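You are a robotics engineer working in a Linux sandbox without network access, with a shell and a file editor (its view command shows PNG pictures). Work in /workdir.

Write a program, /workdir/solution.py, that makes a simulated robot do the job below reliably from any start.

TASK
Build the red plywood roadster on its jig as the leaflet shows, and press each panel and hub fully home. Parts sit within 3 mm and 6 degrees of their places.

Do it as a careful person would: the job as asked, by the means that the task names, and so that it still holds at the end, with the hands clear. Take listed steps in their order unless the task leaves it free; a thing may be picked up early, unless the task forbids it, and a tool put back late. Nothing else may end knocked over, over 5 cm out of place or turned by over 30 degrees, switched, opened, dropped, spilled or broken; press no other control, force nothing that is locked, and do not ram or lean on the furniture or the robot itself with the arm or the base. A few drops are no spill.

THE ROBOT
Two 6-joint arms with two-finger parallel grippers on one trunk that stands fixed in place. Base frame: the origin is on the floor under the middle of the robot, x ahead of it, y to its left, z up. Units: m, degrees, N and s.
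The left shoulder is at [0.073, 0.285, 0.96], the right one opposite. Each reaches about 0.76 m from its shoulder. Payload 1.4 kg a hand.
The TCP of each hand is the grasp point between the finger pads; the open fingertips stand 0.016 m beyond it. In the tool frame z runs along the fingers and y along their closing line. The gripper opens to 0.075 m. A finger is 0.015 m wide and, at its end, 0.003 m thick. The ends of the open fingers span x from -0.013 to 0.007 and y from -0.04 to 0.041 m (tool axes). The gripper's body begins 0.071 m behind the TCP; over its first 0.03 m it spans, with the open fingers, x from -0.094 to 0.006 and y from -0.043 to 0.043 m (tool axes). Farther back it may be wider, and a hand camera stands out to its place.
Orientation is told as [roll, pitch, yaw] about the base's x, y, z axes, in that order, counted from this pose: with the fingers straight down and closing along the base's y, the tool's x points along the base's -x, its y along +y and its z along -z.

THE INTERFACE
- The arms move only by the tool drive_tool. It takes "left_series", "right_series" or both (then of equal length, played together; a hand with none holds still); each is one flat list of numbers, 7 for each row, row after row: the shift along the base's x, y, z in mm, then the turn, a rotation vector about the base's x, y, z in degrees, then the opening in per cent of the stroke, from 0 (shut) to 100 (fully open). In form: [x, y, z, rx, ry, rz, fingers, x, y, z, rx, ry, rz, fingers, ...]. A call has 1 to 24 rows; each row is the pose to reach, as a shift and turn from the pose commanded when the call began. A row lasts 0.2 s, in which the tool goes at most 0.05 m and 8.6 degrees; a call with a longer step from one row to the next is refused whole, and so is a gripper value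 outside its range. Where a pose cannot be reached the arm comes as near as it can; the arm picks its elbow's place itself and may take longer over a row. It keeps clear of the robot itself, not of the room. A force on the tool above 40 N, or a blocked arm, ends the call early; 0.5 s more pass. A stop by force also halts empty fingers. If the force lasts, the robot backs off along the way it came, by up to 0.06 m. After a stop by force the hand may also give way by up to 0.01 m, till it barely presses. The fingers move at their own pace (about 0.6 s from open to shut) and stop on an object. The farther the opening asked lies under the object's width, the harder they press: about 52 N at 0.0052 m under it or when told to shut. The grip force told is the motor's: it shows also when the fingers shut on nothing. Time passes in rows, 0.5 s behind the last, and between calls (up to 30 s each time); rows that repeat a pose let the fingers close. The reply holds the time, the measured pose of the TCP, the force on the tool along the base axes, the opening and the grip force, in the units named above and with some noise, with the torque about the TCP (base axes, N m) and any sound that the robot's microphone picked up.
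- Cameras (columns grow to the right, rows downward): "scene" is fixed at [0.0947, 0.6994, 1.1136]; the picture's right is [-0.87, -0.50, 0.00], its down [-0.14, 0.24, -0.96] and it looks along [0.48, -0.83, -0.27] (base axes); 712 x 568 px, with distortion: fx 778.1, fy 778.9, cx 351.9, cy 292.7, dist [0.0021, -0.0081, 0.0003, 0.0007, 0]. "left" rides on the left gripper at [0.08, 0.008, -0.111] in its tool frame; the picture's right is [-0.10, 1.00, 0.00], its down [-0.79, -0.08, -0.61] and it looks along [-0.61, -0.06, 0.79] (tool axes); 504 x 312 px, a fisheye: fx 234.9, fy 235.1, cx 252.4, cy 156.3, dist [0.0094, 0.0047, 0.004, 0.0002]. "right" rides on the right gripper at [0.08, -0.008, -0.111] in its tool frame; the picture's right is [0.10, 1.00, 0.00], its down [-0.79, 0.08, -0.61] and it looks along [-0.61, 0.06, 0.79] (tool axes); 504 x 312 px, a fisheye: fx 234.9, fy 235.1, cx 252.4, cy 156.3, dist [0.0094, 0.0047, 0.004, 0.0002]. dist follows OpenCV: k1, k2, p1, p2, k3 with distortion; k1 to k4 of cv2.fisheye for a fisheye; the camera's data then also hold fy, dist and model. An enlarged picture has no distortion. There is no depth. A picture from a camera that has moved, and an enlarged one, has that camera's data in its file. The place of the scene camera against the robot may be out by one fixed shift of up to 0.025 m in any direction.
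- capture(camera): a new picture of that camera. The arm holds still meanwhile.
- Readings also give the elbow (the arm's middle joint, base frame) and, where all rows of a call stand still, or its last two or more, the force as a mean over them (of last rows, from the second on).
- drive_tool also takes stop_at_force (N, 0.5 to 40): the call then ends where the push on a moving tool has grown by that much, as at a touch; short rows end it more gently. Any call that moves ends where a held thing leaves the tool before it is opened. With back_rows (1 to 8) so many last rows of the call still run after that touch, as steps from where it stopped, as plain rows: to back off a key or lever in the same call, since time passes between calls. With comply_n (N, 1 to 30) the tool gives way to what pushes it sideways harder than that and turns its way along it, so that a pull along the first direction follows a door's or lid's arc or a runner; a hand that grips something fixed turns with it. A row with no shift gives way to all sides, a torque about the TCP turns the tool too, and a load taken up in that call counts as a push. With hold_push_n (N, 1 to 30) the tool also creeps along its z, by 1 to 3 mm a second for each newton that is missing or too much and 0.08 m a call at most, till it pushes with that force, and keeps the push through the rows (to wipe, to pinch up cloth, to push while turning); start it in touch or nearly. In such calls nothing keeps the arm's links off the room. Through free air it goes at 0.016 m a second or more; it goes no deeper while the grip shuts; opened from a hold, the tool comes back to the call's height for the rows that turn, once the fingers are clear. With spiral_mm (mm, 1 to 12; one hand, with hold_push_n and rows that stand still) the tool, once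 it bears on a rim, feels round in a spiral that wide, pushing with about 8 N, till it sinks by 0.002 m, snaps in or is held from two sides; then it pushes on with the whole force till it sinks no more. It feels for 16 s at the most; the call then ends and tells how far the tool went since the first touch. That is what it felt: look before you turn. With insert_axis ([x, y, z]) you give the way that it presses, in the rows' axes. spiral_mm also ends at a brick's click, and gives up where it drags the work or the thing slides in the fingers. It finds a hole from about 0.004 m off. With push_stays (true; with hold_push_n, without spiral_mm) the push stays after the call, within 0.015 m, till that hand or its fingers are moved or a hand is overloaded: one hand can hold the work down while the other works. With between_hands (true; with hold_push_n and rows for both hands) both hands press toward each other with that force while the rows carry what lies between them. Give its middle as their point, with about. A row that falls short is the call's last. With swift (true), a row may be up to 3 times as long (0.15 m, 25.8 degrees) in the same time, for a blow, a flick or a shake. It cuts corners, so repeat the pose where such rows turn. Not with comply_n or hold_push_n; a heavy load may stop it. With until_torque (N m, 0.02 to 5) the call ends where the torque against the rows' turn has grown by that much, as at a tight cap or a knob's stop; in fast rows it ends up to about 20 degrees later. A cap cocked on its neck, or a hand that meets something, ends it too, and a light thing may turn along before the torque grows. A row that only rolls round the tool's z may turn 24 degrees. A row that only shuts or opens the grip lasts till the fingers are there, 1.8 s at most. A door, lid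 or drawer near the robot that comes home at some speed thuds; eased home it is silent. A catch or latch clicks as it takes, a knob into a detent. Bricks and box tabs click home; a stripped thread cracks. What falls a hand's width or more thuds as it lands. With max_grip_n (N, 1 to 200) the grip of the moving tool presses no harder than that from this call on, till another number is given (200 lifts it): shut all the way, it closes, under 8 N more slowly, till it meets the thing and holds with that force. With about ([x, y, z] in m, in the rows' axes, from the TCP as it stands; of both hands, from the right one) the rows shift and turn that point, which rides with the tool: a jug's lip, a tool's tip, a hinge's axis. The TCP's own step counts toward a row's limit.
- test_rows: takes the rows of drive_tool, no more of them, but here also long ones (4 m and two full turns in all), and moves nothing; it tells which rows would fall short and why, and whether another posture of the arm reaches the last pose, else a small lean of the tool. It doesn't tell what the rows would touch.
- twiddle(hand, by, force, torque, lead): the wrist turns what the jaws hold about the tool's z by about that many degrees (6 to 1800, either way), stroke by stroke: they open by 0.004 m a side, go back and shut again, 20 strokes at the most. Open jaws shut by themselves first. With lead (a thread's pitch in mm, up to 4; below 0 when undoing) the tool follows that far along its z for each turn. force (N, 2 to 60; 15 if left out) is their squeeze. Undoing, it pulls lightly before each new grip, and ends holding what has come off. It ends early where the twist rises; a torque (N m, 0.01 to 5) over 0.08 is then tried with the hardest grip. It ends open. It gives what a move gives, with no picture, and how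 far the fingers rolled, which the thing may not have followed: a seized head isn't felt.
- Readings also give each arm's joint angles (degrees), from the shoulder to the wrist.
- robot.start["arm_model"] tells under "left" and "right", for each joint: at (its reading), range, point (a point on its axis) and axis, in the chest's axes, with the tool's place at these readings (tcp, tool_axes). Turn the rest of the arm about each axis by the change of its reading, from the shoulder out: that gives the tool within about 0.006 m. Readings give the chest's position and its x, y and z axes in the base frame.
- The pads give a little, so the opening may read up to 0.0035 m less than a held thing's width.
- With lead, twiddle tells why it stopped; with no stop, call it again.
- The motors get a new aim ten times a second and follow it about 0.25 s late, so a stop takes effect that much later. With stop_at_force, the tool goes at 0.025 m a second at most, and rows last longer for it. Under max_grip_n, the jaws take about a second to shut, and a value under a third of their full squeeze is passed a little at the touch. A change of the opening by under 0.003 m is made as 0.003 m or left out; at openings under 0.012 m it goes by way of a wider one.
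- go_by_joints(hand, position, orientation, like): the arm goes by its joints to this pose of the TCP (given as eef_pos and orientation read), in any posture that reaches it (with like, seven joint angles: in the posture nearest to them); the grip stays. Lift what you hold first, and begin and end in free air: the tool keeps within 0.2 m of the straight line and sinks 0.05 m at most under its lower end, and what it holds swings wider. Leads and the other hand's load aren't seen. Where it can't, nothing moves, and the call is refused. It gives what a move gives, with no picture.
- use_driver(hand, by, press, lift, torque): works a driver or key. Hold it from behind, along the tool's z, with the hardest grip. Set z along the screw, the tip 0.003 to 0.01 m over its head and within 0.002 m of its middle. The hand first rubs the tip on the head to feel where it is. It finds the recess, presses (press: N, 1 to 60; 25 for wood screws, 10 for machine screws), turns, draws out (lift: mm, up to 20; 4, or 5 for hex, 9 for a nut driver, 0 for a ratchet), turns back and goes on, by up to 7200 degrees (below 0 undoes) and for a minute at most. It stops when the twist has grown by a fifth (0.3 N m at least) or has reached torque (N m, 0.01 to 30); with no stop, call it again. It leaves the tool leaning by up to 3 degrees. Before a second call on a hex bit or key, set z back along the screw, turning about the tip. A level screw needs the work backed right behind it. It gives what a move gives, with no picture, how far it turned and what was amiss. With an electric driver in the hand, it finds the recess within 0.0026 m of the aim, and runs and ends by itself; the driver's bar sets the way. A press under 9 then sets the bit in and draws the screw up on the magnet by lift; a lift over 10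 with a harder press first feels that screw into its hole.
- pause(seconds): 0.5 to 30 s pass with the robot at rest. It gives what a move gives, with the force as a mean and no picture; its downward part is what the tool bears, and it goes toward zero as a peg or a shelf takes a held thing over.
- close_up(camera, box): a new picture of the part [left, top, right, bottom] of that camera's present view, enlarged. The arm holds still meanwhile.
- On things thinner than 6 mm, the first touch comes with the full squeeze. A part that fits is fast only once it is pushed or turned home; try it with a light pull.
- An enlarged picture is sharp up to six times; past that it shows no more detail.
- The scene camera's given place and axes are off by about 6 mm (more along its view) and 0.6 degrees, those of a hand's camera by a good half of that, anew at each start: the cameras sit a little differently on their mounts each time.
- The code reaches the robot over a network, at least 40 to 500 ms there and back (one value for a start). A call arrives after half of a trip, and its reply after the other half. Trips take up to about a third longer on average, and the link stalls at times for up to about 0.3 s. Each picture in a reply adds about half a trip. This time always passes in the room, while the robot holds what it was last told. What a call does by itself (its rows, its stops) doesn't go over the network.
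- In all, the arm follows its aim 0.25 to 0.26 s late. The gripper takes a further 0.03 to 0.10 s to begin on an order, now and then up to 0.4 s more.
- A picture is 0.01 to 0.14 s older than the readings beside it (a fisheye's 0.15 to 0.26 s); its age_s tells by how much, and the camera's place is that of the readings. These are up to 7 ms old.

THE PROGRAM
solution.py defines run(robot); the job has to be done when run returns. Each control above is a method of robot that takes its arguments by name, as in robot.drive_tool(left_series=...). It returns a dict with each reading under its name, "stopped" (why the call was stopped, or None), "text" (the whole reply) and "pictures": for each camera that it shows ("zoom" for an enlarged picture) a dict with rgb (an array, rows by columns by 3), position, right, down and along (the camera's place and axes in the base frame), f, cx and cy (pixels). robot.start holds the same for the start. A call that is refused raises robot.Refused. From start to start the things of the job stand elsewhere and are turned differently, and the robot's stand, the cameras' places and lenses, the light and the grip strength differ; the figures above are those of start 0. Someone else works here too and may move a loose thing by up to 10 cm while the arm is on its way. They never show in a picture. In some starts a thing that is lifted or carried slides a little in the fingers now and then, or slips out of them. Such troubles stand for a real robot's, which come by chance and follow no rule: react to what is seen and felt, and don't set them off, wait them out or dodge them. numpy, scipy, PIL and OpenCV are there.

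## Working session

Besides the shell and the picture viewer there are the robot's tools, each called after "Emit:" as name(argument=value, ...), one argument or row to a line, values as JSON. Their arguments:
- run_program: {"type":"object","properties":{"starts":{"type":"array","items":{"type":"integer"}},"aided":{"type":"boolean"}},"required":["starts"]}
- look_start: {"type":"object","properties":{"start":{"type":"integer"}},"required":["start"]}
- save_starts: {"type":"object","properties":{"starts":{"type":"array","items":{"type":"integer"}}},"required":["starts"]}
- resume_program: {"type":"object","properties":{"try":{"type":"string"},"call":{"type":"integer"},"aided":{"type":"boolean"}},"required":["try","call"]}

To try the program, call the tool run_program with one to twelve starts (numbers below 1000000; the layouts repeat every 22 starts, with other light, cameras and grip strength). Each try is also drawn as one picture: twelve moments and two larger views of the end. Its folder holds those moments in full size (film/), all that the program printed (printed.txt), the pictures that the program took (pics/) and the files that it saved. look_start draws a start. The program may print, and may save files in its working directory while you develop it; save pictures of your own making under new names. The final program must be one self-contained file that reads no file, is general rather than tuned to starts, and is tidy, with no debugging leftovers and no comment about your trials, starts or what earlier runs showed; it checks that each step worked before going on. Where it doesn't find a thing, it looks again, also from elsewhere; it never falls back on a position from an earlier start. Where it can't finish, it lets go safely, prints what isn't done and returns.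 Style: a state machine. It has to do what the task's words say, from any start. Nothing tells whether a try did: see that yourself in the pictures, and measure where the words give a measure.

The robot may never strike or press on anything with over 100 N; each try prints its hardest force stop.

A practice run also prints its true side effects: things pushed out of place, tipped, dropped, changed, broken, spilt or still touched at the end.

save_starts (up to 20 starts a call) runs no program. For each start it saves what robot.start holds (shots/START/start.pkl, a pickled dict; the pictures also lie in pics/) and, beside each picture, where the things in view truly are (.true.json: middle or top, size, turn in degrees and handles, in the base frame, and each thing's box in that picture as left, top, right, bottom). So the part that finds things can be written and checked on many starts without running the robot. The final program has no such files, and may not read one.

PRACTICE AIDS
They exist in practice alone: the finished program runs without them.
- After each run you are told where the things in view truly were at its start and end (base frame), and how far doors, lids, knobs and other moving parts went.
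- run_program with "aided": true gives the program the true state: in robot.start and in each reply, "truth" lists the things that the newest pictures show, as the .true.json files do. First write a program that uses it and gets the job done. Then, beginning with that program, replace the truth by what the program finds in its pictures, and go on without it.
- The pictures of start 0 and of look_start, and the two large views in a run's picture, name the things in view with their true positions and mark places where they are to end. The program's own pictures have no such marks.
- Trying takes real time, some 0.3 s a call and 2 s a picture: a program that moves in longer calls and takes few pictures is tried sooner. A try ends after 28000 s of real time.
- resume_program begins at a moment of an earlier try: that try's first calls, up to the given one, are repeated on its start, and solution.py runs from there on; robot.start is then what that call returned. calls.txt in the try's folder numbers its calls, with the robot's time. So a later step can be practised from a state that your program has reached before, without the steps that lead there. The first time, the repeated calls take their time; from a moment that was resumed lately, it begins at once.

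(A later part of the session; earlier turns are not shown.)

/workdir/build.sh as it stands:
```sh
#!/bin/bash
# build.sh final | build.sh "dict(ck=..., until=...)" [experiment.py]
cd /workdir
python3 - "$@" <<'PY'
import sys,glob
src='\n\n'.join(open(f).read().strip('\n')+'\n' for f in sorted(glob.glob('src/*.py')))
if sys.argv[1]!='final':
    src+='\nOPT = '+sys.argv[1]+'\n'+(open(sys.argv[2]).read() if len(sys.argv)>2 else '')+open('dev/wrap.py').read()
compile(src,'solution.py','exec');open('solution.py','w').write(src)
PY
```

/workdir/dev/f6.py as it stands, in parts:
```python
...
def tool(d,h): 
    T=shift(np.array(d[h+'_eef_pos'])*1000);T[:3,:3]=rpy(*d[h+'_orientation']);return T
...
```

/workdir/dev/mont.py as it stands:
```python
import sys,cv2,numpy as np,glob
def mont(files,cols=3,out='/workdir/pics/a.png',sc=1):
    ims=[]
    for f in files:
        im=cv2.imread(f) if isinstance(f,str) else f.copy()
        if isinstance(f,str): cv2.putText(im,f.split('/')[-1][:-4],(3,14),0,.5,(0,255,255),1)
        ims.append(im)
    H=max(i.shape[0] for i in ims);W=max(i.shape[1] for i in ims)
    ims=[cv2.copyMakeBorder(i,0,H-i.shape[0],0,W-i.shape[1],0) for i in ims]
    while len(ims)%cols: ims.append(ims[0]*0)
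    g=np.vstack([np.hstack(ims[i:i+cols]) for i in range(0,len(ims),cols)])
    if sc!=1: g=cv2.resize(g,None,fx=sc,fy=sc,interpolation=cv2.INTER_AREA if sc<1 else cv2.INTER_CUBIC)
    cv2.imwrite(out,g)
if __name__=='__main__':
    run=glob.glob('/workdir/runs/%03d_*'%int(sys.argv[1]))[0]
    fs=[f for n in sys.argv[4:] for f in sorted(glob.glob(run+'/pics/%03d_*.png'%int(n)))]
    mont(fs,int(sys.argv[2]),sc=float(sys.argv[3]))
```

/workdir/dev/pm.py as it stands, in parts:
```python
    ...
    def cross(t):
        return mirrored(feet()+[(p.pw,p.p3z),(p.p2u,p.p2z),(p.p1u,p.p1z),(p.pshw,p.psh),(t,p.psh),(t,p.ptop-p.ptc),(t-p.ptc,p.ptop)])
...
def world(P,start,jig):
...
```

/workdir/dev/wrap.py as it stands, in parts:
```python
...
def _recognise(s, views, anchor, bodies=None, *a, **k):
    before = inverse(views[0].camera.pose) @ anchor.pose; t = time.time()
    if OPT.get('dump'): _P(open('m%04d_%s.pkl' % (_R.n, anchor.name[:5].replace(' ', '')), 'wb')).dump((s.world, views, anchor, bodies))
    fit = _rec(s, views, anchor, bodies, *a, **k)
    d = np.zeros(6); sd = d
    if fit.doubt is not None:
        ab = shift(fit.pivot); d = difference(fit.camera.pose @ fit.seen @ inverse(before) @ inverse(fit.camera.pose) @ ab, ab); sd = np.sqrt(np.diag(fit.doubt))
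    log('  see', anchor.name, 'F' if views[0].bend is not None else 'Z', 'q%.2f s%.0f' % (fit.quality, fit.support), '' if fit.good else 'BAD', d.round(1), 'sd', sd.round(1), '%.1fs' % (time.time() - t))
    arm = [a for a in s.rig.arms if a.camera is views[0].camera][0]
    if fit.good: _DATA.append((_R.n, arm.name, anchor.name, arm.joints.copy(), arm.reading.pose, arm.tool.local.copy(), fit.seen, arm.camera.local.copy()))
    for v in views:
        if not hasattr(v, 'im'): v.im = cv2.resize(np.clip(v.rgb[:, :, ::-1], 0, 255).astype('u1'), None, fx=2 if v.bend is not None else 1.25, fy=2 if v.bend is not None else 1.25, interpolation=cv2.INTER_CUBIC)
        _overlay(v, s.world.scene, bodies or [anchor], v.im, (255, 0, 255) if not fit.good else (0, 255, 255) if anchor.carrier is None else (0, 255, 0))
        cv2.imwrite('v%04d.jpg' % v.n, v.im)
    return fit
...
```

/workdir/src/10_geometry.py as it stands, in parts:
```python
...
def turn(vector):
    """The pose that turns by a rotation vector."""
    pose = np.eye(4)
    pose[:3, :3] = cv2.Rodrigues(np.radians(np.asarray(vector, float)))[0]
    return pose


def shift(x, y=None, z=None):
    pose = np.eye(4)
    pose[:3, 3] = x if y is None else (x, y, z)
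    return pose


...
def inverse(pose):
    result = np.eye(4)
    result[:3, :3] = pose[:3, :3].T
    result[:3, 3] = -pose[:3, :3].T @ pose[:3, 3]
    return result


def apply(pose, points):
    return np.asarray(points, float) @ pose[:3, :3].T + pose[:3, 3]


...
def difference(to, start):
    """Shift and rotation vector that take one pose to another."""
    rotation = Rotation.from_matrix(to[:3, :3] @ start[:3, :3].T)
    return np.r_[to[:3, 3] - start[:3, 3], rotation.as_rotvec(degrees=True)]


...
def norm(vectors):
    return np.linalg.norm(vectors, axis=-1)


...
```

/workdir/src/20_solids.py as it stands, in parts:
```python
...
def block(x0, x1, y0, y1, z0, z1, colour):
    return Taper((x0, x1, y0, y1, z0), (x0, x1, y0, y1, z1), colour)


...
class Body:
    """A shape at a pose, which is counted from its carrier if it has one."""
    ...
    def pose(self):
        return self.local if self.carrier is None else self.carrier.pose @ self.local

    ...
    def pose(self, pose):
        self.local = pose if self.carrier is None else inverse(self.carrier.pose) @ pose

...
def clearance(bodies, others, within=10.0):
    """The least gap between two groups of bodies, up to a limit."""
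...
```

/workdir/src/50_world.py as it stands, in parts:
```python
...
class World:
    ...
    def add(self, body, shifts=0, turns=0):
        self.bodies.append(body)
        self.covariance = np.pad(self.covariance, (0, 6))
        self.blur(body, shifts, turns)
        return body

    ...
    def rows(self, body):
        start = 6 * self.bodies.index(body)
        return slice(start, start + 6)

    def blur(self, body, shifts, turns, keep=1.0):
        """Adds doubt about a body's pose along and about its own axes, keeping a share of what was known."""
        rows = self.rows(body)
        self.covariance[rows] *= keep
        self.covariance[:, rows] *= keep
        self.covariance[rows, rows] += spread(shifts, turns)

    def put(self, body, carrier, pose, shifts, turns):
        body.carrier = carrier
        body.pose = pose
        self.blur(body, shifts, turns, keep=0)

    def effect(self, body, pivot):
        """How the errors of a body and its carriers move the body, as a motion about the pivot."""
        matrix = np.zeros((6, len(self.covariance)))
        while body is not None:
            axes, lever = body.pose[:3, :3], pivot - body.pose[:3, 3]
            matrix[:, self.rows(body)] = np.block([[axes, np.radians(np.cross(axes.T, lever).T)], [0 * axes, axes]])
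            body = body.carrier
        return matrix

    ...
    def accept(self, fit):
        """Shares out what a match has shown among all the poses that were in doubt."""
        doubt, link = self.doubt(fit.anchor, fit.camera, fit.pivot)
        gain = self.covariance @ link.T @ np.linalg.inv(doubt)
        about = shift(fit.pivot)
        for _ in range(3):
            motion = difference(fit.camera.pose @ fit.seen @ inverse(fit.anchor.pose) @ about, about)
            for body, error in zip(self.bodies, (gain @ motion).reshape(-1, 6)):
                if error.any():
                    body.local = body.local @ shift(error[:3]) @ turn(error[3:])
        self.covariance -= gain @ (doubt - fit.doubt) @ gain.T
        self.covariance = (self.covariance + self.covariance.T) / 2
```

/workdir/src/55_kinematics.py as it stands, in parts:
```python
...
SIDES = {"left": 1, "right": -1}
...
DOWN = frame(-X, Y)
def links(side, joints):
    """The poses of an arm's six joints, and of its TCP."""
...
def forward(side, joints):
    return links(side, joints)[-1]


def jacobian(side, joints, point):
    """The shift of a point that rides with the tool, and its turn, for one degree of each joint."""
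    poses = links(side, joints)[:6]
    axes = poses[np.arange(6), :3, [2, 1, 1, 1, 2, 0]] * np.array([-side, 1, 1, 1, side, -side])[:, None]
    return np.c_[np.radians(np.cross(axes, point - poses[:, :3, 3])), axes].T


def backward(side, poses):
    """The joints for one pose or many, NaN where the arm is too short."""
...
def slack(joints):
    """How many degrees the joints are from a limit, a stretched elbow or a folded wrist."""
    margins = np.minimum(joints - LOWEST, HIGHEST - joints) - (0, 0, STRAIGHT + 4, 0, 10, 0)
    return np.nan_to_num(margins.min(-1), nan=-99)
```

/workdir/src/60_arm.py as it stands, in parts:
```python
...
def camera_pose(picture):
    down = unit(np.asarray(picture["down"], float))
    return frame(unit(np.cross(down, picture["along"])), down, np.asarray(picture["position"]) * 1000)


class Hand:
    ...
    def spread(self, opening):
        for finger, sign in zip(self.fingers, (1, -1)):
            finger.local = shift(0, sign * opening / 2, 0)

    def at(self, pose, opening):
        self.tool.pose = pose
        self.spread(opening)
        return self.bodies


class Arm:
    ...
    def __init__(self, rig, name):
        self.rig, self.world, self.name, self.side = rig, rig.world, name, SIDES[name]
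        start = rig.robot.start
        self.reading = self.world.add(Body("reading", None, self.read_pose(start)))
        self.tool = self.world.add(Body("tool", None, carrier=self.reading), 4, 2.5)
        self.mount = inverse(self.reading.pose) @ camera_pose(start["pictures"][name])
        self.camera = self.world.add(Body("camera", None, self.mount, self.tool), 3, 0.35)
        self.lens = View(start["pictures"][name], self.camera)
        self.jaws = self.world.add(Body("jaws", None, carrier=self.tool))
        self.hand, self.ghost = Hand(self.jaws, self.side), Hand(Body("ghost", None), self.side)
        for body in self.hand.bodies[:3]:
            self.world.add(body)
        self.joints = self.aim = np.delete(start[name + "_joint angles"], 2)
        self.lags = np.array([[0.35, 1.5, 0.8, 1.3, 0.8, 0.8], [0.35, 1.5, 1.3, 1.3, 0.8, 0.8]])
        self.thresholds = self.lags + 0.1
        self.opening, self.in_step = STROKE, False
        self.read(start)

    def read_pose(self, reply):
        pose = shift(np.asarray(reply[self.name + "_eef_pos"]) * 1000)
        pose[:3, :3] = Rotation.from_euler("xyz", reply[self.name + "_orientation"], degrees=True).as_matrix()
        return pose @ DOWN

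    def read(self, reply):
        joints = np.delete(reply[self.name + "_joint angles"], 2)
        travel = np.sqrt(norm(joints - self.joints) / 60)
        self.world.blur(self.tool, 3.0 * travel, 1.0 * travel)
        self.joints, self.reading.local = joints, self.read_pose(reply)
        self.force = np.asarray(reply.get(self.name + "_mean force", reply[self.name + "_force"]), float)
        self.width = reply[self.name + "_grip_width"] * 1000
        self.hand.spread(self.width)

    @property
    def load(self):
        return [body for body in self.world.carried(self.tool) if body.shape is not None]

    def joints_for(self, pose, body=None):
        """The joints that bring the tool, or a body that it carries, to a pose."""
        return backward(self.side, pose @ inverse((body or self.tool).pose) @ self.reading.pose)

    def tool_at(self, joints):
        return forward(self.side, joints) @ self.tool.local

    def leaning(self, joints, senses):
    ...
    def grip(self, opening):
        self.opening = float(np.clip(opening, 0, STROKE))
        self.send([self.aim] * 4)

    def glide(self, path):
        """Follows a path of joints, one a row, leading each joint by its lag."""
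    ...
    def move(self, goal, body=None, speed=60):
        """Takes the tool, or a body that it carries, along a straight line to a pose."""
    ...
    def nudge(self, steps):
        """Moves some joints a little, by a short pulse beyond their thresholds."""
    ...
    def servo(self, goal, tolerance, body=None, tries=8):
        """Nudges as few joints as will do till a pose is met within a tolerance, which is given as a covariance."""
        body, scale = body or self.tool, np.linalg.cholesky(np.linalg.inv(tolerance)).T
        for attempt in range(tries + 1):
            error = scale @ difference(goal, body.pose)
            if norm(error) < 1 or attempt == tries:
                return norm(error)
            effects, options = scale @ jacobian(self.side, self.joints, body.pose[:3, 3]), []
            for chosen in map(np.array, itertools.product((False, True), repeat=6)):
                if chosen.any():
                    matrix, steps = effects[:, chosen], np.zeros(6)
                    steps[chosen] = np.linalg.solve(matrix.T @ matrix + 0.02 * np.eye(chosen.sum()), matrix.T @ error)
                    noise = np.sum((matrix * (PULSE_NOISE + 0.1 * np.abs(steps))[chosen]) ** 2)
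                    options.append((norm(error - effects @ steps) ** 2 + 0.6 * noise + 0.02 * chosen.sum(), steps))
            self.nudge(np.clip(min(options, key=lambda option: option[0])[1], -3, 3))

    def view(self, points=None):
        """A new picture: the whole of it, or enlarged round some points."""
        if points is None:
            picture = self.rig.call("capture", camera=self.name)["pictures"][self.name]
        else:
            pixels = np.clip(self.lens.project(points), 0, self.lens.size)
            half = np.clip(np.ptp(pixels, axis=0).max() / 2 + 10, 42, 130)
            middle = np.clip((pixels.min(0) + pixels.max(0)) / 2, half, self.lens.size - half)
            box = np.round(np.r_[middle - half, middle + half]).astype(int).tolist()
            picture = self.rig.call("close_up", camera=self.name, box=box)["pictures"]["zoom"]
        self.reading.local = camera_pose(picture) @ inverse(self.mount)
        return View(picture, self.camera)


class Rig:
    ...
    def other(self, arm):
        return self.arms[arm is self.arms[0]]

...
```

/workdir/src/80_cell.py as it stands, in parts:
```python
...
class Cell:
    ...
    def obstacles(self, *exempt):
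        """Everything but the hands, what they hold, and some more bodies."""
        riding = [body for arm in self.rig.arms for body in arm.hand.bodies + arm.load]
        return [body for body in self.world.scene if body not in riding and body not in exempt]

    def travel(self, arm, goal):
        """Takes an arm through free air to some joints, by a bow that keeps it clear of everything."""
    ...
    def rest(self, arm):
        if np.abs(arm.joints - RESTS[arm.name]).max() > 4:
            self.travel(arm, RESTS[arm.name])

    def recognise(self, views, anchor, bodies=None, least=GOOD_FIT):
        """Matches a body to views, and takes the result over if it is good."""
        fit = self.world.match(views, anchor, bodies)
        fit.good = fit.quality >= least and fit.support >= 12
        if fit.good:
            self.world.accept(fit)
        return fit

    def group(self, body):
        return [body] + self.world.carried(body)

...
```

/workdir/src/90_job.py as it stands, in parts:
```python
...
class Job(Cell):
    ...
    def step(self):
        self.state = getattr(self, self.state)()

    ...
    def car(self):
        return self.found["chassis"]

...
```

View /workdir/m.png

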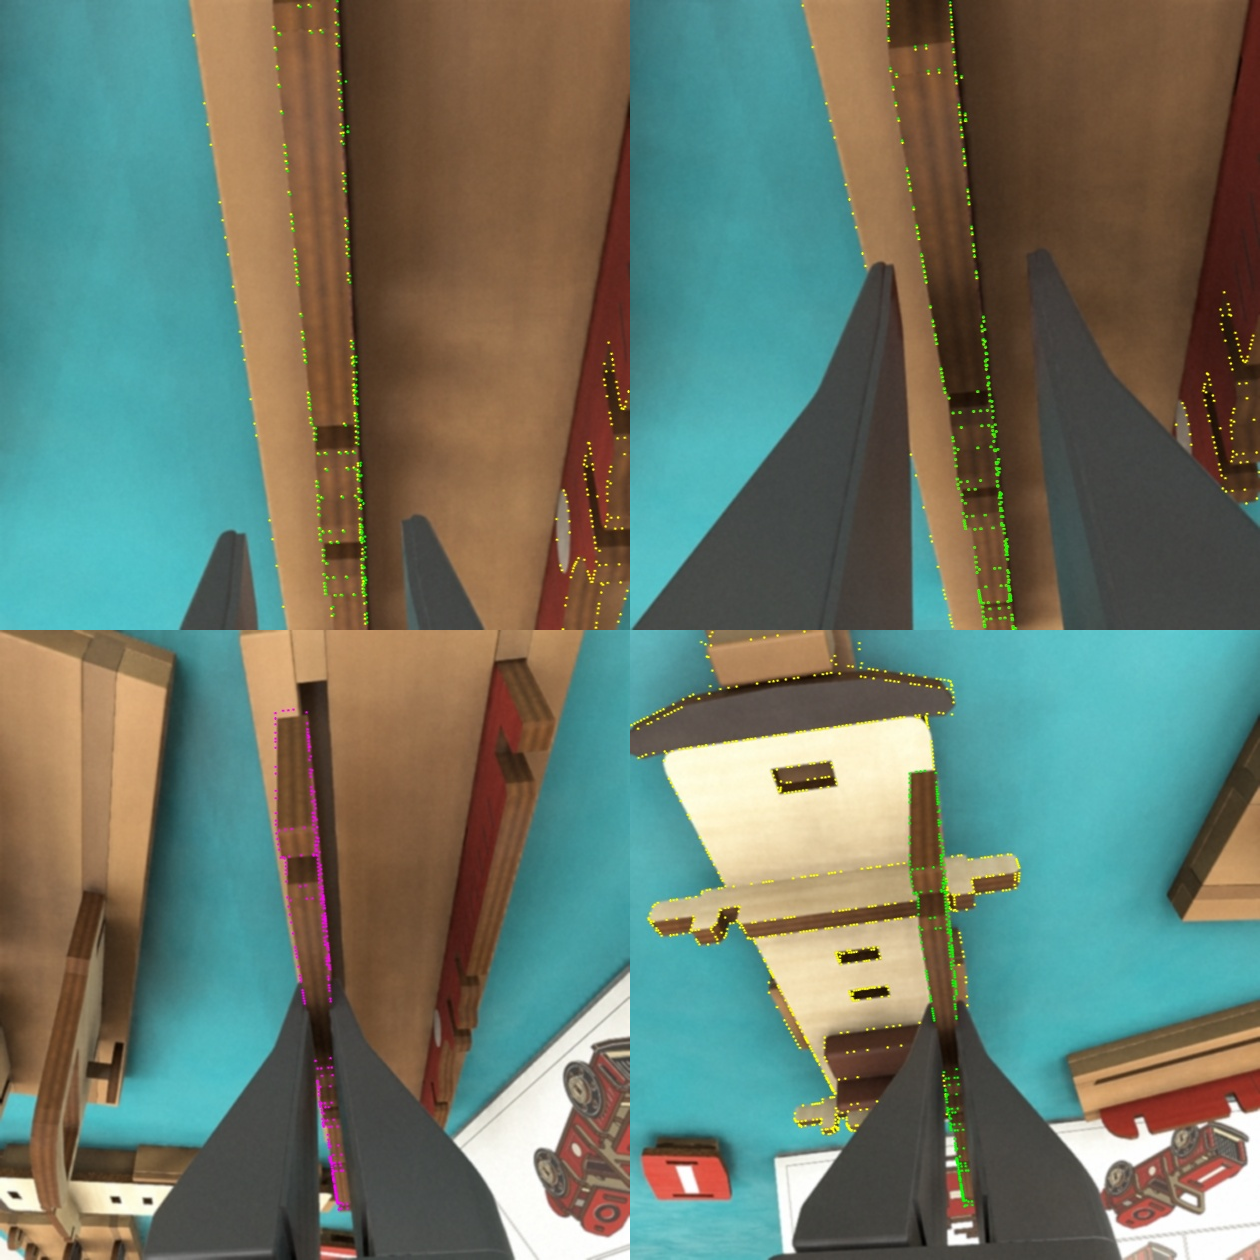

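```bash
cd /workdir && python3 - <<'E'
import re
def sub(f,a,b,n=1):
    s=open(f).read(); assert a in s,(f,a); open(f,'w').write(s.replace(a,b,n))
sub('src/20_solids.py','''    @property
    def probes(self):''','''    def effect(self, pivot):
        """How an error along and about the body's own axes moves it, as a motion about the pivot."""
        axes, lever = self.pose[:3, :3], pivot - self.pose[:3, 3]
        return np.block([[axes, np.radians(np.cross(axes.T, lever).T)], [0 * axes, axes]])

    def correct(self, error):
        self.local = self.local @ shift(error[:3]) @ turn(error[3:])

    @property
    def probes(self):''')
sub('src/50_world.py','''            axes, lever = body.pose[:3, :3], pivot - body.pose[:3, 3]
            matrix[:, self.rows(body)] = np.block([[axes, np.radians(np.cross(axes.T, lever).T)], [0 * axes, axes]])
''','''            matrix[:, self.rows(body)] = body.effect(pivot)
''')
sub('src/50_world.py','''                    body.local = body.local @ shift(error[:3]) @ turn(error[3:])''','''                    body.correct(error)''')
sub('src/50_world.py','''    def put(self, body, carrier, pose, shifts, turns):
        body.carrier = carrier
        body.pose = pose
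        self.blur(body, shifts, turns, keep=0)
''','''    def shake(self, body, about, shifts, turns):
        """Adds doubt about a body's pose along and about the axes of another pose."""
        link = np.linalg.inv(body.effect(about[:3, 3]))
        self.covariance[self.rows(body), self.rows(body)] += link @ spread(shifts, turns, about) @ link.T

    def put(self, body, carrier, pose, shifts=0.05, turns=0.05):
        body.carrier = carrier
        body.pose = pose
        self.blur(body, shifts, turns, keep=0)
''')
open('src/55_kinematics.py','a').write('''

class Linkage(Body):
    """The end of an arm. Its errors are the offsets of the six joints from their readings."""

    def __init__(self, side, joints, reading):
        super().__init__("linkage", None)
        self.side, self.offsets = side, np.zeros(6)
        self.read(joints, reading)

    def read(self, joints, reading):
        self.joints, self.reading = joints, reading
        self.local = forward(self.side, joints + self.offsets) @ inverse(forward(self.side, joints)) @ reading

    def effect(self, pivot):
        return jacobian(self.side, self.joints + self.offsets, pivot)

    def correct(self, error):
        self.offsets = self.offsets + error
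        self.read(self.joints, self.reading)
''')
f='src/60_arm.py'
sub(f,'''        self.reading = self.world.add(Body("reading", None, self.read_pose(start)))
        self.tool = self.world.add(Body("tool", None, carrier=self.reading), 4, 2.5)
        self.mount = inverse(self.reading.pose) @ camera_pose(start["pictures"][name])
''','''        self.joints = self.aim = np.delete(start[name + "_joint angles"], 2)
        self.linkage = self.world.add(Linkage(self.side, self.joints, self.read_pose(start)), 0.5, 0.5)
        self.world.shake(self.linkage, self.linkage.pose, 4, 2.5)
        self.tool = self.world.add(Body("tool", None, carrier=self.linkage))
        self.mount = inverse(self.tool.pose) @ camera_pose(start["pictures"][name])
''')
sub(f,'''        self.joints = self.aim = np.delete(start[name + "_joint angles"], 2)
        self.lags''','''        self.lags''')
sub(f,'''        travel = np.sqrt(norm(joints - self.joints) / 60)
        self.world.blur(self.tool, 3.0 * travel, 1.0 * travel)
        self.joints, self.reading.local = joints, self.read_pose(reply)
''','''        travel = np.sqrt(norm(joints - self.joints) / 60)
        self.world.shake(self.linkage, self.tool.pose, 5.0 * travel, 1.5 * travel)
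        self.joints = joints
        self.linkage.read(joints, self.read_pose(reply))
''')
sub(f,'''        return backward(self.side, pose @ inverse((body or self.tool).pose) @ self.reading.pose)

    def tool_at(self, joints):
        return forward(self.side, joints) @ self.tool.local
''','''        return backward(self.side, pose @ inverse((body or self.tool).pose) @ self.tool.pose) - self.linkage.offsets

    def tool_at(self, joints):
        return forward(self.side, joints + self.linkage.offsets)
''')
sub(f,'''scale @ jacobian(self.side, self.joints, body.pose[:3, 3]), []''','''scale @ self.linkage.effect(body.pose[:3, 3]), []''')
sub(f,'''                    options.append((norm(error - effects @ steps) ** 2 + 0.6 * noise + 0.02 * chosen.sum(), steps))
            self.nudge(np.clip(min(options, key=lambda option: option[0])[1], -3, 3))
''','''                    options.append((norm(error - effects @ steps) ** 2 + 0.25 * np.log1p(2 * noise), steps))
            steps = min(options, key=lambda option: option[0])[1]
            if np.abs(steps).max() > 1.5:
                self.glide(np.linspace(self.joints, self.joints + steps, 2 + int(np.abs(steps).max() / 2))[1:])
            else:
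                self.nudge(steps)
''')
sub(f,'''        self.reading.local = camera_pose(picture) @ inverse(self.mount)''','''        self.linkage.read(self.joints, camera_pose(picture) @ inverse(self.mount))''')
sub('dev/wrap.py','arm.reading.pose, arm.tool.local.copy(), fit.seen','arm.linkage.reading.copy(), inverse(arm.linkage.reading) @ arm.tool.pose, fit.seen')
E
cat > dev/e9.py <<'E'
def experiment(job):
    job.step()
    rng=np.random.default_rng(3)
    for arm in job.rig.arms:
        job.rest(job.rig.other(arm)); arm.grip(12); n=0
        while n<22:
            tilt=rng.uniform(0,60); az=rng.uniform(-70,70)-arm.side*25; roll=rng.uniform(-110,110)
            R=turn(az*Z)@turn(-tilt*Y)@DOWN@turn(roll*Z)
            T=shift(job.car.pose[:3,3]+(rng.uniform(-110,80),rng.uniform(-70,70),rng.uniform(75,130)))@R
            q=arm.joints_for(T)
            if not slack(q)>8 or clearance(arm.ghost.at(T,12),job.obstacles(),40)<38: continue
            n+=1
            job.travel(arm,q)
            for k in range(2):
                v=arm.view()
                f=job.recognise([v],job.car,least=.6)
                for kind,b in job.found.items():
                    if f.good and 'rack' in kind: job.recognise([v],b,job.group(b),.6)
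                if f.good: job.recognise([arm.view(job.car.probes)],job.car,least=.6)
                if n%3 or k: break
                arm.move(shift(0,0,-20)@arm.tool.pose)
E
./build.sh "dict(quiet=1)" dev/e9.py
```

```text
(no output)
```

Emit:
run_program(
  starts=[0,1],
)

```text
start 0: the program ran to its end; ended at 465 s after 226 calls; force stops 0; side effects: none; picture: runs/013_start0/film.png
truly, at the start (base frame, m): black road wheel middle [0.416, -0.23, 0.775], turned -89.0 degrees; black road wheel middle [0.417, -0.32, 0.775], turned -89.0 degrees; black road wheel middle [0.458, -0.229, 0.775], turned -89.0 degrees; black road wheel middle [0.459, -0.319, 0.775], turned -89.0 degrees; red body side middle [0.579, 0.184, 0.767], turned -164.0 degrees; red body side middle [0.619, 0.196, 0.767], turned -164.0 degrees; black radiator middle [0.416, 0.25, 0.775], turned -98.0 degrees; red tailboard middle [0.403, 0.151, 0.775], turned -98.0 degrees; pale cross wall middle [0.454, 0.244, 0.775], turned -98.0 degrees; pale cross wall middle [0.44, 0.145, 0.775], turned -98.0 degrees; big windscreen middle [0.491, 0.189, 0.791], turned -98.0 degrees; striped engine cover middle [0.678, -0.229, 0.757], turned -111.0 degrees; red rear deck middle [0.543, -0.265, 0.757], turned -67.0 degrees; pale hub middle [0.374, -0.186, 0.76], turned 91.0 degrees; pale hub middle [0.374, -0.246, 0.76], turned 91.0 degrees; pale hub middle [0.375, -0.306, 0.76], turned 91.0 degrees
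truly, at the end (base frame, m): black road wheel middle [0.416, -0.23, 0.775], turned -89.0 degrees; black road wheel middle [0.417, -0.32, 0.775], turned -89.0 degrees; black road wheel middle [0.458, -0.229, 0.775], turned -89.0 degrees; black road wheel middle [0.459, -0.319, 0.775], turned -89.0 degrees; red body side middle [0.579, 0.184, 0.767], turned -164.0 degrees; red body side middle [0.619, 0.196, 0.767], turned -164.0 degrees; black radiator middle [0.416, 0.25, 0.775], turned -98.0 degrees; red tailboard middle [0.403, 0.151, 0.775], turned -98.0 degrees; pale cross wall middle [0.454, 0.244, 0.775], turned -98.0 degrees; pale cross wall middle [0.44, 0.145, 0.775], turned -98.0 degrees; big windscreen middle [0.491, 0.189, 0.791], turned -98.0 degrees; striped engine cover middle [0.678, -0.229, 0.757], turned -111.0 degrees; red rear deck middle [0.543, -0.265, 0.757], turned -67.0 degrees; pale hub middle [0.374, -0.186, 0.76], turned 91.0 degrees; pale hub middle [0.374, -0.246, 0.76], turned 91.0 degrees; pale hub middle [0.375, -0.306, 0.76], turned 91.0 degrees
calls 226 real 329 sim 463.6

start 1: the program ran to its end; ended at 532 s after 228 calls; force stops 0; side effects: none; picture: runs/013_start1/film.png
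truly, at the start (base frame, m): black road wheel middle [0.427, -0.11, 0.775], turned -83.0 degrees; black road wheel middle [0.438, -0.2, 0.775], turned -83.0 degrees; black road wheel middle [0.469, -0.105, 0.775], turned -83.0 degrees; black road wheel middle [0.48, -0.194, 0.775], turned -83.0 degrees; red body side middle [0.618, 0.289, 0.767], turned -168.0 degrees; red body side middle [0.659, 0.298, 0.767], turned -168.0 degrees; black radiator middle [0.394, 0.355, 0.775], turned -83.0 degrees; red tailboard middle [0.405, 0.256, 0.775], turned -83.0 degrees; pale cross wall middle [0.432, 0.359, 0.775], turned -83.0 degrees; pale cross wall middle [0.443, 0.26, 0.775], turned -83.0 degrees; big windscreen middle [0.482, 0.315, 0.791], turned -83.0 degrees; striped engine cover middle [0.667, -0.096, 0.757], turned -106.0 degrees; red rear deck middle [0.704, -0.195, 0.757], turned -108.0 degrees; pale hub middle [0.38, -0.071, 0.76], turned 97.0 degrees; pale hub middle [0.387, -0.13, 0.76], turned 97.0 degrees; pale hub middle [0.395, -0.19, 0.76], turned 97.0 degrees
truly, at the end (base frame, m): black road wheel middle [0.427, -0.11, 0.775], turned -83.0 degrees; black road wheel middle [0.438, -0.2, 0.775], turned -83.0 degrees; black road wheel middle [0.469, -0.105, 0.775], turned -83.0 degrees; black road wheel middle [0.48, -0.194, 0.775], turned -83.0 degrees; red body side middle [0.618, 0.289, 0.767], turned -168.0 degrees; red body side middle [0.659, 0.298, 0.767], turned -168.0 degrees; black radiator middle [0.394, 0.355, 0.775], turned -83.0 degrees; red tailboard middle [0.405, 0.256, 0.775], turned -83.0 degrees; pale cross wall middle [0.432, 0.359, 0.775], turned -83.0 degrees; pale cross wall middle [0.443, 0.26, 0.775], turned -83.0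 degrees; big windscreen middle [0.482, 0.315, 0.791], turned -83.0 degrees; striped engine cover middle [0.667, -0.096, 0.757], turned -106.0 degrees; red rear deck middle [0.704, -0.195, 0.757], turned -108.0 degrees; pale hub middle [0.38, -0.071, 0.76], turned 97.0 degrees; pale hub middle [0.387, -0.13, 0.76], turned 97.0 degrees; pale hub middle [0.395, -0.19, 0.76], turned 97.0 degrees
calls 228 real 364 sim 529.6
```

```bash
cd /workdir; ls -la --time-style=full-iso runs/013*/ runs/014*/ | grep -E "log.txt|ck0000|film.png"
```

```text
-rw-r--r--  1 agent agent 3899886 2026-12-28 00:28:26.719967325 +0000 ck0000.pkl
-rw-r--r--  1 agent agent 1446796 1970-01-01 00:00:00.000000000 +0000 film.png
-rw-r--r--  1 agent agent   31070 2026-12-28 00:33:55.484930942 +0000 log.txt
-rw-r--r--  1 agent agent 3899886 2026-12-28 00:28:27.139967343 +0000 ck0000.pkl
-rw-r--r--  1 agent agent 1450018 1970-01-01 00:00:00.000000000 +0000 film.png
-rw-r--r--  1 agent agent   31961 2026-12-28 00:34:30.931982687 +0000 log.txtls: cannot access 'runs/014*/': No such file or directory
```

```bash
cd /workdir && ls runs | tail -4
for s in 0 1; do grep -c BAD runs/013_start$s/log.txt; grep "chassis F" runs/013_start$s/log.txt | cut -c1-100 | head -34; done; grep -h '!!' runs/013_start*/log.txt | head
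```

```text
011_start9
012_start0
013_start0
013_start1
72
[14 25s]   see chassis F q0.77 s186  [ 2.5 16.9 -8.8  2.1 -2.9 -3. ] sd [0.5 1.1 0.9 0.4 0.3 0.3] 0.
[23 37s]   see chassis F q0.76 s236  [ 1.3 -4.9 -5.5 -0.7  0.1  0.1] sd [0.4 0.7 0.7 0.3 0.2 0.2] 0.
[28 45s]   see chassis F q0.81 s287  [-8.3 -9.4 -1.9 -2.   1.1 -0.4] sd [0.1 0.3 0.6 0.4 0.2 0.1] 0.
[32 52s]   see chassis F q0.87 s396  [-0.5  6.4 -4.7  1.6  0.6  0.8] sd [0.1 0.1 0.3 0.3 0.2 0.1] 0.
[35 57s]   see chassis F q0.90 s161  [-1.2 -6.6  2.  -0.5 -0.6  0.4] sd [0.3 0.2 0.2 0.1 0.1 0.2] 0.
[38 60s]   see chassis F q0.71 s200  [-0.2 -0.4 -1.1  0.1 -0.   0.1] sd [0.3 0.1 0.2 0.1 0.1 0.1] 0.
[41 65s]   see chassis F q0.83 s415  [-1.1 -0.  -0.5 -0.5  0.2 -0.4] sd [0.2 0.2 0.3 0.3 0.1 0.1] 0.
[45 70s]   see chassis F q0.82 s380  [ 10.8 -10.4   2.5  -0.2  -0.    0.6] sd [0.2 0.2 0.2 0.1 0.1 0
[48 75s]   see chassis F q0.83 s397  [-0.5 -0.3 -0.4 -0.6 -0.  -0.3] sd [0.1 0.1 0.1 0.1 0.1 0.1] 0.
[51 78s]   see chassis F q0.81 s518  [-0.  -1.1 -0.7 -0.1 -0.1  0. ] sd [0.1 0.1 0.1 0.1 0.1 0.1] 0.
[54 83s]   see chassis F q0.85 s461  [-2.6  2.7  0.8  0.1  0.1 -0.2] sd [0.1 0.1 0.1 0.2 0.1 0.1] 0.
[57 87s]   see chassis F q0.83 s458  [ 0.3 -1.8  1.5 -0.2  0.   0.1] sd [0.1 0.2 0.2 0.2 0.1 0.1] 0.
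[61 94s]   see chassis F q0.85 s423  [-0.4  3.7 -2.9  1.5  0.6  0.5] sd [0.1 0.1 0.2 0.3 0.2 0.1] 0.
[64 97s]   see chassis F q0.83 s421  [-0.2 -0.6 -0.5  0.1  0.1  0. ] sd [0.1 0.1 0.2 0.2 0.1 0.1] 0.
[69 105s]   see chassis F q0.82 s438  [-3.8 -5.8 -1.4 -1.5  0.4 -0.8] sd [0.1 0.1 0.2 0.3 0.2 0.1] 0
[73 110s]   see chassis F q0.86 s372  [-1.3  6.6 -1.3  1.1 -0.3  0.4] sd [0.2 0.1 0.2 0.1 0.1 0.1] 0
[76 114s]   see chassis F q0.89 s346  [ 4.  -1.2  2.6 -0.3 -0.3  0.4] sd [0.2 0.1 0.3 0.2 0.2 0.1] 0
[79 118s]   see chassis F q0.91 s403  [ 1.8 -1.2 -0.4  0.2  0.3  0. ] sd [0.2 0.1 0.2 0.2 0.1 0.1] 0
[82 122s]   see chassis F q0.88 s470  [ 20.9 -12.1  -0.1   0.3  -0.7   0.4] sd [0.2 0.1 0.2 0.2 0.1 
[86 128s]   see chassis F q0.00 s0 BAD [0. 0. 0. 0. 0. 0.] sd [0. 0. 0. 0. 0. 0.] 0.1s
[88 131s]   see chassis F q0.91 s239  [-6.4  5.4  0.7 -1.  -0.1 -0.6] sd [0.3 0.2 0.4 0.2 0.1 0.2] 0
[91 133s]   see chassis F q0.88 s243  [ 1.1 -0.6 -0.8 -0.   0.2 -0.1] sd [0.3 0.2 0.3 0.2 0.1 0.1] 0
[94 138s]   see chassis F q0.77 s315  [  4.  -11.5   0.1   1.1   0.7   0.1] sd [0.2 0.2 0.2 0.2 0.1 
[97 141s]   see chassis F q0.83 s317  [-0.6 -1.3  0.4 -0.3  0.1 -0.1] sd [0.3 0.2 0.3 0.2 0.1 0.1] 0
[100 146s]   see chassis F q0.81 s345  [ 6.6  0.8  0.9  0.  -1.1  0.2] sd [0.4 0.1 0.2 0.1 0.1 0.1] 
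[103 149s]   see chassis F q0.80 s347  [ 0.8  0.6 -1.3 -0.  -0.2  0.1] sd [0.2 0.1 0.1 0.1 0.1 0.1] 
[106 154s]   see chassis F q0.81 s410  [-9.  -5.6 -0.5 -0.7  1.1 -0.4] sd [0.2 0.2 0.3 0.2 0.1 0.1] 
[109 159s]   see chassis F q0.85 s243  [ 8.2  7.6 -2.4 -0.5 -2.   0.5] sd [0.2 0.2 0.2 0.2 0.1 0.2] 
[113 164s]   see chassis F q0.92 s262  [-8.2  5.7 -0.1  1.8  1.1  0.2] sd [0.3 0.2 0.3 0.2 0.2 0.1] 
[116 167s]   see chassis F q0.90 s315  [ 0.7 -0.  -0.8  0.1 -0.1  0. ] sd [0.2 0.1 0.2 0.2 0.1 0.1] 
[120 172s]   see chassis F q0.80 s467  [  0.9 -17.3   4.7  -1.2  -0.2  -1. ] sd [0.1 0.2 0.2 0.2 0.1
[127 181s]   see chassis F q0.89 s536  [ 9.3 -6.1  6.9  0.1 -0.2 -0.7] sd [0.1 0.1 0.2 0.2 0.1 0.1] 
[130 185s]   see chassis F q0.85 s289  [ 1.8 -1.4  0.5  0.3  0.9  0.3] sd [0.1 0.1 0.3 0.4 0.2 0.1] 
[133 189s]   see chassis F q0.94 s321  [-7.7  0.3 -1.7  0.2 -0.3  0.2] sd [0.3 0.1 0.4 0.2 0.2 0.1] 
58
[14 26s]   see chassis F q0.78 s238  [ 14.3 -19.3  -0.9  -1.1  -0.5  -1.7] sd [0.4 0.6 0.9 0.4 0.2 0
[23 42s]   see chassis F q0.72 s161  [ 3.1  4.4  3.2  0.4 -0.2  0. ] sd [0.9 1.7 1.2 0.3 0.2 0.3] 0.
[26 50s]   see chassis F q0.79 s269  [ 3.1  2.  -3.4  0.5 -0.5  0.1] sd [0.4 0.6 0.7 0.3 0.2 0.2] 0.
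[31 60s]   see chassis F q0.83 s426  [ 3.   1.7  1.8 -1.7  1.   0.2] sd [0.1 0.1 0.3 0.3 0.2 0.1] 0.
[34 65s]   see chassis F q0.82 s281  [-4.6  2.4 -6.  -0.1  0.2  0.2] sd [0.1 0.3 0.6 0.4 0.2 0.1] 0.
[37 70s]   see chassis F q0.85 s347  [ 4.5  1.   4.1  0.4 -0.6  0.1] sd [0.1 0.1 0.2 0.3 0.1 0.1] 0.
[40 74s]   see chassis F q0.85 s376  [-0.6 -0.8 -0.3  0.1  0.1 -0. ] sd [0.1 0.1 0.2 0.2 0.1 0.1] 0.
[44 82s]   see chassis F q0.90 s412  [-2.4  1.  -0.6  1.1  0.5  0.9] sd [0.1 0.1 0.3 0.3 0.2 0.1] 0.
[47 86s]   see chassis F q0.86 s138  [ 3.1 -1.3 -2.5  0.1 -0.2 -0.1] sd [0.4 0.2 0.3 0.1 0.1 0.2] 0.
[50 91s]   see chassis F q0.81 s409  [-3.6 -2.3 -1.5 -1.1  0.4 -0. ] sd [0.2 0.2 0.3 0.3 0.1 0.1] 0.
[53 95s]   see chassis F q0.81 s425  [ 0.1 -1.  -0.4 -0.1 -0.2 -0.1] sd [0.2 0.2 0.2 0.2 0.1 0.1] 0.
[56 100s]   see chassis F q0.87 s361  [ 1.  -0.3 -1.4 -0.  -0.5  0.6] sd [0.2 0.2 0.2 0.1 0.1 0.1] 0
[59 104s]   see chassis F q0.82 s499  [ 0.1 -1.4  1.7 -0.7 -0.  -0.1] sd [0.1 0.1 0.1 0.1 0.1 0.1] 0
[62 109s]   see chassis F q0.83 s474  [-4.5  0.8  4.2 -0.   0.6 -0.8] sd [0.1 0.1 0.2 0.2 0.1 0.1] 0
[65 114s]   see chassis F q0.82 s454  [ 0.3 -0.2 -0.4 -0.2  0.   0. ] sd [0.1 0.1 0.2 0.2 0.1 0.1] 0
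[68 119s]   see chassis F q0.86 s555  [ 1.5 -0.2 -1.8 -0.3 -0.2  0.3] sd [0.1 0.1 0.1 0.2 0.1 0.1] 0
[71 123s]   see chassis F q0.83 s439  [-1.4 -3.  -0.5 -0.3  0.1 -0.1] sd [0.1 0.2 0.2 0.2 0.1 0.1] 0
[75 129s]   see chassis F q0.85 s400  [ 0.1  6.4 -0.8  1.7  0.4  1. ] sd [0.1 0.1 0.2 0.3 0.2 0.1] 0
[78 133s]   see chassis F q0.83 s420  [-0.3 -0.4  0.1  0.1  0.  -0. ] sd [0.1 0.1 0.2 0.2 0.1 0.1] 0
[83 141s]   see chassis F q0.83 s426  [-0.9 -7.  -4.2 -1.7  1.2 -0.7] sd [0.1 0.1 0.3 0.3 0.2 0.1] 0
[87 148s]   see chassis F q0.82 s514  [ 3.4 -1.7  1.2 -0.2 -0.5  0.5] sd [0.1 0.2 0.2 0.2 0.1 0.1] 0
[91 153s]   see chassis F q0.82 s394  [-3.1  5.8  0.   1.5 -0.1  0.5] sd [0.2 0.1 0.2 0.1 0.1 0.1] 0
[94 156s]   see chassis F q0.80 s411  [ 0.2 -0.4 -0.1 -0.1  0.1 -0.1] sd [0.2 0.1 0.1 0.1 0.1 0.1] 0
[97 161s]   see chassis F q0.88 s321  [ 0.4 -0.4 -0.1 -0.4 -0.   0.7] sd [0.3 0.1 0.4 0.2 0.2 0.1] 0
[100 165s]   see chassis F q0.92 s357  [ 0.2 -1.4  1.4 -0.1  0.1 -0.5] sd [0.2 0.1 0.3 0.2 0.2 0.1] 
[104 171s]   see chassis F q0.87 s575  [-7.2  1.9 -2.1  0.1 -0.2  0.7] sd [0.2 0.1 0.2 0.2 0.1 0.1] 
[107 174s]   see chassis F q0.89 s483  [-0.1 -0.6 -0.  -0.1 -0.2 -0.2] sd [0.1 0.1 0.2 0.1 0.1 0.1] 
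[111 180s]   see chassis F q0.94 s69  [ 2.1 -3.4 -0.1 -1.8  0.4 -1.3] sd [0.2 0.4 0.4 0.4 0.2 0.3] 0
[115 187s]   see chassis F q0.82 s588  [-5.9  8.6  1.2  2.5  1.4  0. ] sd [0.1 0.1 0.2 0.2 0.1 0.1] 
[119 193s]   see chassis F q0.87 s255  [ 5.2 -2.4  0.6 -1.2 -1.5 -0.2] sd [0.3 0.2 0.4 0.2 0.2 0.2] 
[122 197s]   see chassis F q0.90 s270  [-0.3 -0.7 -0.1  0.   0.2 -0.1] sd [0.3 0.2 0.3 0.2 0.1 0.1] 
[125 202s]   see chassis F q0.82 s324  [-1.8 -2.1  1.9 -0.9  0.4 -0.4] sd [0.1 0.2 0.2 0.3 0.1 0.1] 
[131 209s]   see chassis F q0.82 s200  [-7.5  4.2 -0.2  0.6  0.3 -0.4] sd [0.3 0.2 0.2 0.2 0.1 0.2] 
[134 215s]   see chassis F q0.81 s279  [ 2.4 -1.8 -1.7 -0.5  0.3 -0. ] sd [0.4 0.2 0.4 0.2 0.2 0.1] 
```

```bash
cd /workdir && cat > dev/d3.py <<'E'
exec(open('/workdir/dev/lib.py').read())
from scipy.optimize import least_squares
def data(run):
    D=pickle.load(open(run+'/data.pkl','rb'));out={'left':{}, 'right':{}}
    for d in D:
        if d[2]=='chassis' and d[0]>25: out[d[1]][tuple(d[3])]=d
    return out
def resid(model,p,side,ds,car):
    r=[]
    for d in ds:
        q=d[3];tool=car@inverse(d[6])@inverse(d[7])
        P=model(p,side,q)@inverse(forward(side,q))@d[4]
        e=difference(tool,P); r.append(e*(1,1,1,4,4,4))
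    return np.array(r)
def T6(p): return shift(p[:3])@turn(p[3:6])
def grav(side,q):
    L=links(side,q);tau=np.zeros(6)
    for k,(m,c) in enumerate([(0,(0,0,0)),(1.0,(0,0,130)),(1.0,(130,0,50)),(.4,(60,0,0)),(.3,(30,0,0)),(.7,(70,0,0))]):
        J=jacobian(side,q,apply(L[k],c));J[:,k+1:]=0;tau+=np.degrees(J[2])*-m*9.81/1000
    return tau
M={
'offsets':(6,lambda p,s,q:forward(s,q+p)),
'off+tool':(12,lambda p,s,q:forward(s,q+p[:6])@T6(p[6:])),
'off+base':(12,lambda p,s,q:shift(450,0,850)@T6(p[6:])@shift(-450,0,-850)@forward(s,q+p[:6])),
'off+grav':(11,lambda p,s,q:forward(s,q+p[:6]+np.r_[0,p[6:]]*grav(s,q))),
'off+scale':(12,lambda p,s,q:forward(s,q+p[:6]+p[6:]*(q-(30,45,70,50,90,0))/60)),
'off+scale+tool':(18,lambda p,s,q:forward(s,q+p[:6]+p[6:12]*(q-(30,45,70,50,90,0))/60)@T6(p[12:])),
'off+grav+tool':(17,lambda p,s,q:forward(s,q+p[:6]+np.r_[0,p[6:11]]*grav(s,q))@T6(p[11:])),
'off+base+tool':(18,lambda p,s,q:shift(450,0,850)@T6(p[6:12])@shift(-450,0,-850)@forward(s,q+p[:6])@T6(p[12:])),
}
if __name__=='__main__':
  for run in sys.argv[1:]:
    dd=data(run);c=[d for d in dd['left'].values()][-1];est=(c[4]@c[5]@c[7]@c[6])[:3,3]
    car=shift(round((est[0]-8)/50)*50+8,round(est[1]/50)*50,766);print(run,est,car[:3,3])
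    for name,side in SIDES.items():
        ds=list(dd[name].values())
        for k,(n,m) in M.items():
            r=least_squares(lambda p:np.r_[resid(m,p,side,ds,car).ravel(),p*.05],np.zeros(n),max_nfev=8)
            print(name[0],len(ds),k.ljust(15),(resid(m,r.x,side,ds,car).std(0)/(1,1,1,4,4,4)).round(1),r.x.round(1))
E
python3 dev/d3.py runs/013_start0 runs/013_start1
```

```text
runs/013_start0 [508.98 -64.27 766.27] [508. -50. 766.]
l 28 offsets         [1.7 2.8 1.  0.6 0.4 0.3] [-1.7  1.9 -2.4  4.4 -1.9  0.5]
l 28 off+tool        [1.5 2.2 0.6 0.3 0.4 0.2] [-1.6  1.3 -1.7  3.8 -1.3  0.5  1.2 -0.8  2.   0.4  0.9  0.1]
l 28 off+base        [0.7 0.9 0.6 0.4 0.3 0.3] [-1.9  1.3  0.5  3.  -1.7  1.9  8.  -6.2  9.4  0.2 -1.1 -1.5]
l 28 off+grav        [1.3 2.7 1.2 0.6 0.4 0.3] [-1.7  2.1 -1.2  4.  -1.9  0.4 -0.  -0.3  0.5 -0.1  0. ]
l 28 off+scale       [1.1 1.6 1.5 0.5 0.5 0.3] [-1.3  2.1 -3.1  5.1 -1.8  0.4 -2.   1.   1.3  0.5 -0.7  0.1]
l 28 off+scale+tool  [0.9 1.4 1.1 0.3 0.4 0.2] [-1.5  1.7 -2.5  4.2 -1.4  0.5 -1.   1.   1.   0.1 -0.2  0.   1.1 -0.9  1.1  0.5  0.8  0.1]
l 28 off+grav+tool   [1.  1.9 0.9 0.3 0.4 0.2] [-1.6  0.6  0.3  2.8 -1.3  0.6  0.1 -0.4  1.2  0.2  0.   1.6 -1.1  3.   0.5  0.9  0.2]
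l 28 off+base+tool   [0.4 0.6 0.2 0.1 0.1 0.1] [-1.8  0.6  0.6  2.7 -1.3  1.1  6.9 -5.2  3.3  0.5 -0.5 -1.4  1.5 -0.5 -0.2  0.3  0.7 -0.7]
r 29 offsets         [1.1 1.3 1.2 0.7 0.4 0.3] [-0.5 -0.7  1.3 -1.1 -1.8 -1. ]
r 29 off+tool        [1.  1.1 1.1 0.1 0.1 0.1] [-0.4 -0.5  1.4 -1.6 -1.6 -0.7  0.7 -0.5 -2.2 -0.4  0.8 -0.3]
r 29 off+base        [0.8 0.9 0.4 0.7 0.4 0.3] [-0.5  1.4 -0.2 -1.  -2.1 -0.9 -3.6 -2.8  8.6  0.  -0.8  0. ]
r 29 off+grav        [0.8 1.  0.5 0.7 0.3 0.4] [-0.5 -1.9  0.5 -1.3 -1.8 -1.   0.1  0.2  0.4  1.4  0. ]
r 29 off+scale       [0.6 0.8 0.6 0.7 0.3 0.4] [-0.5 -1.   1.8 -1.4 -1.7 -1.  -0.2 -0.3 -1.  -0.9 -0.7  0. ]
r 29 off+scale+tool  [0.6 0.7 0.8 0.1 0.1 0.1] [-0.4 -0.9  2.  -1.9 -1.6 -0.6  0.2 -0.3 -0.8 -0.5 -0.2 -0.   0.5 -0.4 -1.4 -0.4  0.8 -0.3]
r 29 off+grav+tool   [0.8 1.  0.7 0.2 0.1 0.1] [-0.4 -1.4  0.5 -1.6 -1.6 -0.7  0.1  0.2 -0.1  0.5  0.   0.6 -0.5 -1.4 -0.4  0.8 -0.3]
r 29 off+base+tool   [0.4 0.7 0.3 0.1 0.1 0.1] [-0.5  0.9 -0.2 -1.2 -2.1 -0.7 -4.1 -3.1  3.3 -0.3 -0.5 -0.2  0.9 -0.5 -1.  -0.4  0.8 -0.3]
runs/013_start1 [507.86 114.4  766.17] [508. 100. 766.]
l 30 offsets         [1.2 0.9 0.7 0.6 0.3 0.4] [ 0.4  0.3 -0.5  1.1  1.4  0.7]
l 30 off+tool        [0.6 0.7 0.5 0.1 0.1 0.1] [ 0.4  0.2 -0.1  0.4  1.4  0.5  0.9 -0.3 -0.6  0.2  0.9 -0.2]
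l 30 off+base        [0.8 0.9 0.4 0.5 0.4 0.3] [ 0.2  1.2  0.2  0.4  1.1  0.9  1.9 -1.6  9.5  0.1 -0.9 -0.3]
l 30 off+grav        [1.  0.9 0.6 0.6 0.3 0.4] [ 0.4 -0.  -0.6  0.9  1.4  0.7  0.   0.   0.5  0.4  0. ]
l 30 off+scale       [0.9 0.9 0.7 0.6 0.3 0.4] [ 0.3  0.3 -0.6  1.1  1.4  0.7 -0.7  0.3  0.1 -0.2 -0.3  0. ]
l 30 off+scale+tool  [0.4 0.7 0.5 0.1 0.1 0.1] [ 0.3  0.1 -0.1  0.4  1.4  0.5 -0.2  0.3  0.1 -0.2 -0.2 -0.   0.9 -0.4  0.1  0.2  0.9 -0.2]
l 30 off+grav+tool   [0.4 0.7 0.4 0.1 0.1 0.1] [ 0.3 -0.4  0.3  0.2  1.4  0.5  0.  -0.1  0.4  0.4 -0.   0.9 -0.4  0.3  0.2  0.9 -0.2]
l 30 off+base+tool   [0.4 0.7 0.3 0.1 0.1 0.1] [ 0.2  0.5  0.2  0.1  1.1  0.5  0.6 -0.5  3.   0.2 -0.3 -0.1  1.1 -0.3 -0.5  0.2  0.9 -0.3]
r 29 offsets         [1.1 0.8 0.7 0.6 0.4 0.4] [ 0.5 -0.3  0.6 -0.2  1.3  2. ]
r 29 off+tool        [0.7 0.6 0.6 0.1 0.1 0.1] [ 0.6 -0.2  0.7 -0.7  1.6  1.2  0.9  0.4 -1.5 -0.5  0.8  0.9]
r 29 off+base        [1.  0.8 0.5 0.6 0.4 0.4] [ 0.4 -0.1  0.  -0.4  1.1  2.3 -2.6 -2.  -1.  -0.6  0.2  0.3]
r 29 off+grav        [0.8 0.7 0.3 0.6 0.3 0.4] [ 0.5 -0.8 -0.3 -0.3  1.3  2.1  0.   0.2  0.2  1.5  0. ]
r 29 off+scale       [0.7 0.7 0.4 0.6 0.3 0.4] [ 0.7 -0.4  0.8 -0.5  1.3  2.1 -0.7 -0.3 -0.7 -0.6 -0.9  0. ]
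r 29 off+scale+tool  [0.6 0.6 0.4 0.1 0.1 0.1] [ 0.7 -0.3  0.9 -0.8  1.6  1.3 -0.3 -0.1 -0.4 -0.4 -0.4 -0.   0.6  0.5 -1.1 -0.5  0.7  0.9]
r 29 off+grav+tool   [0.7 0.6 0.3 0.1 0.1 0.1] [ 0.6 -0.9  0.2 -0.7  1.6  1.3  0.   0.1  0.2  0.7 -0.   0.8  0.5 -0.4 -0.5  0.7  0.9]
r 29 off+base+tool   [0.7 0.6 0.3 0.1 0.1 0.1] [ 0.5 -0.2  0.3 -0.7  1.4  1.2 -2.1 -1.5 -1.1 -0.4  0.2 -0.1  1.   0.4 -0.8 -0.5  0.8  0.9]
```

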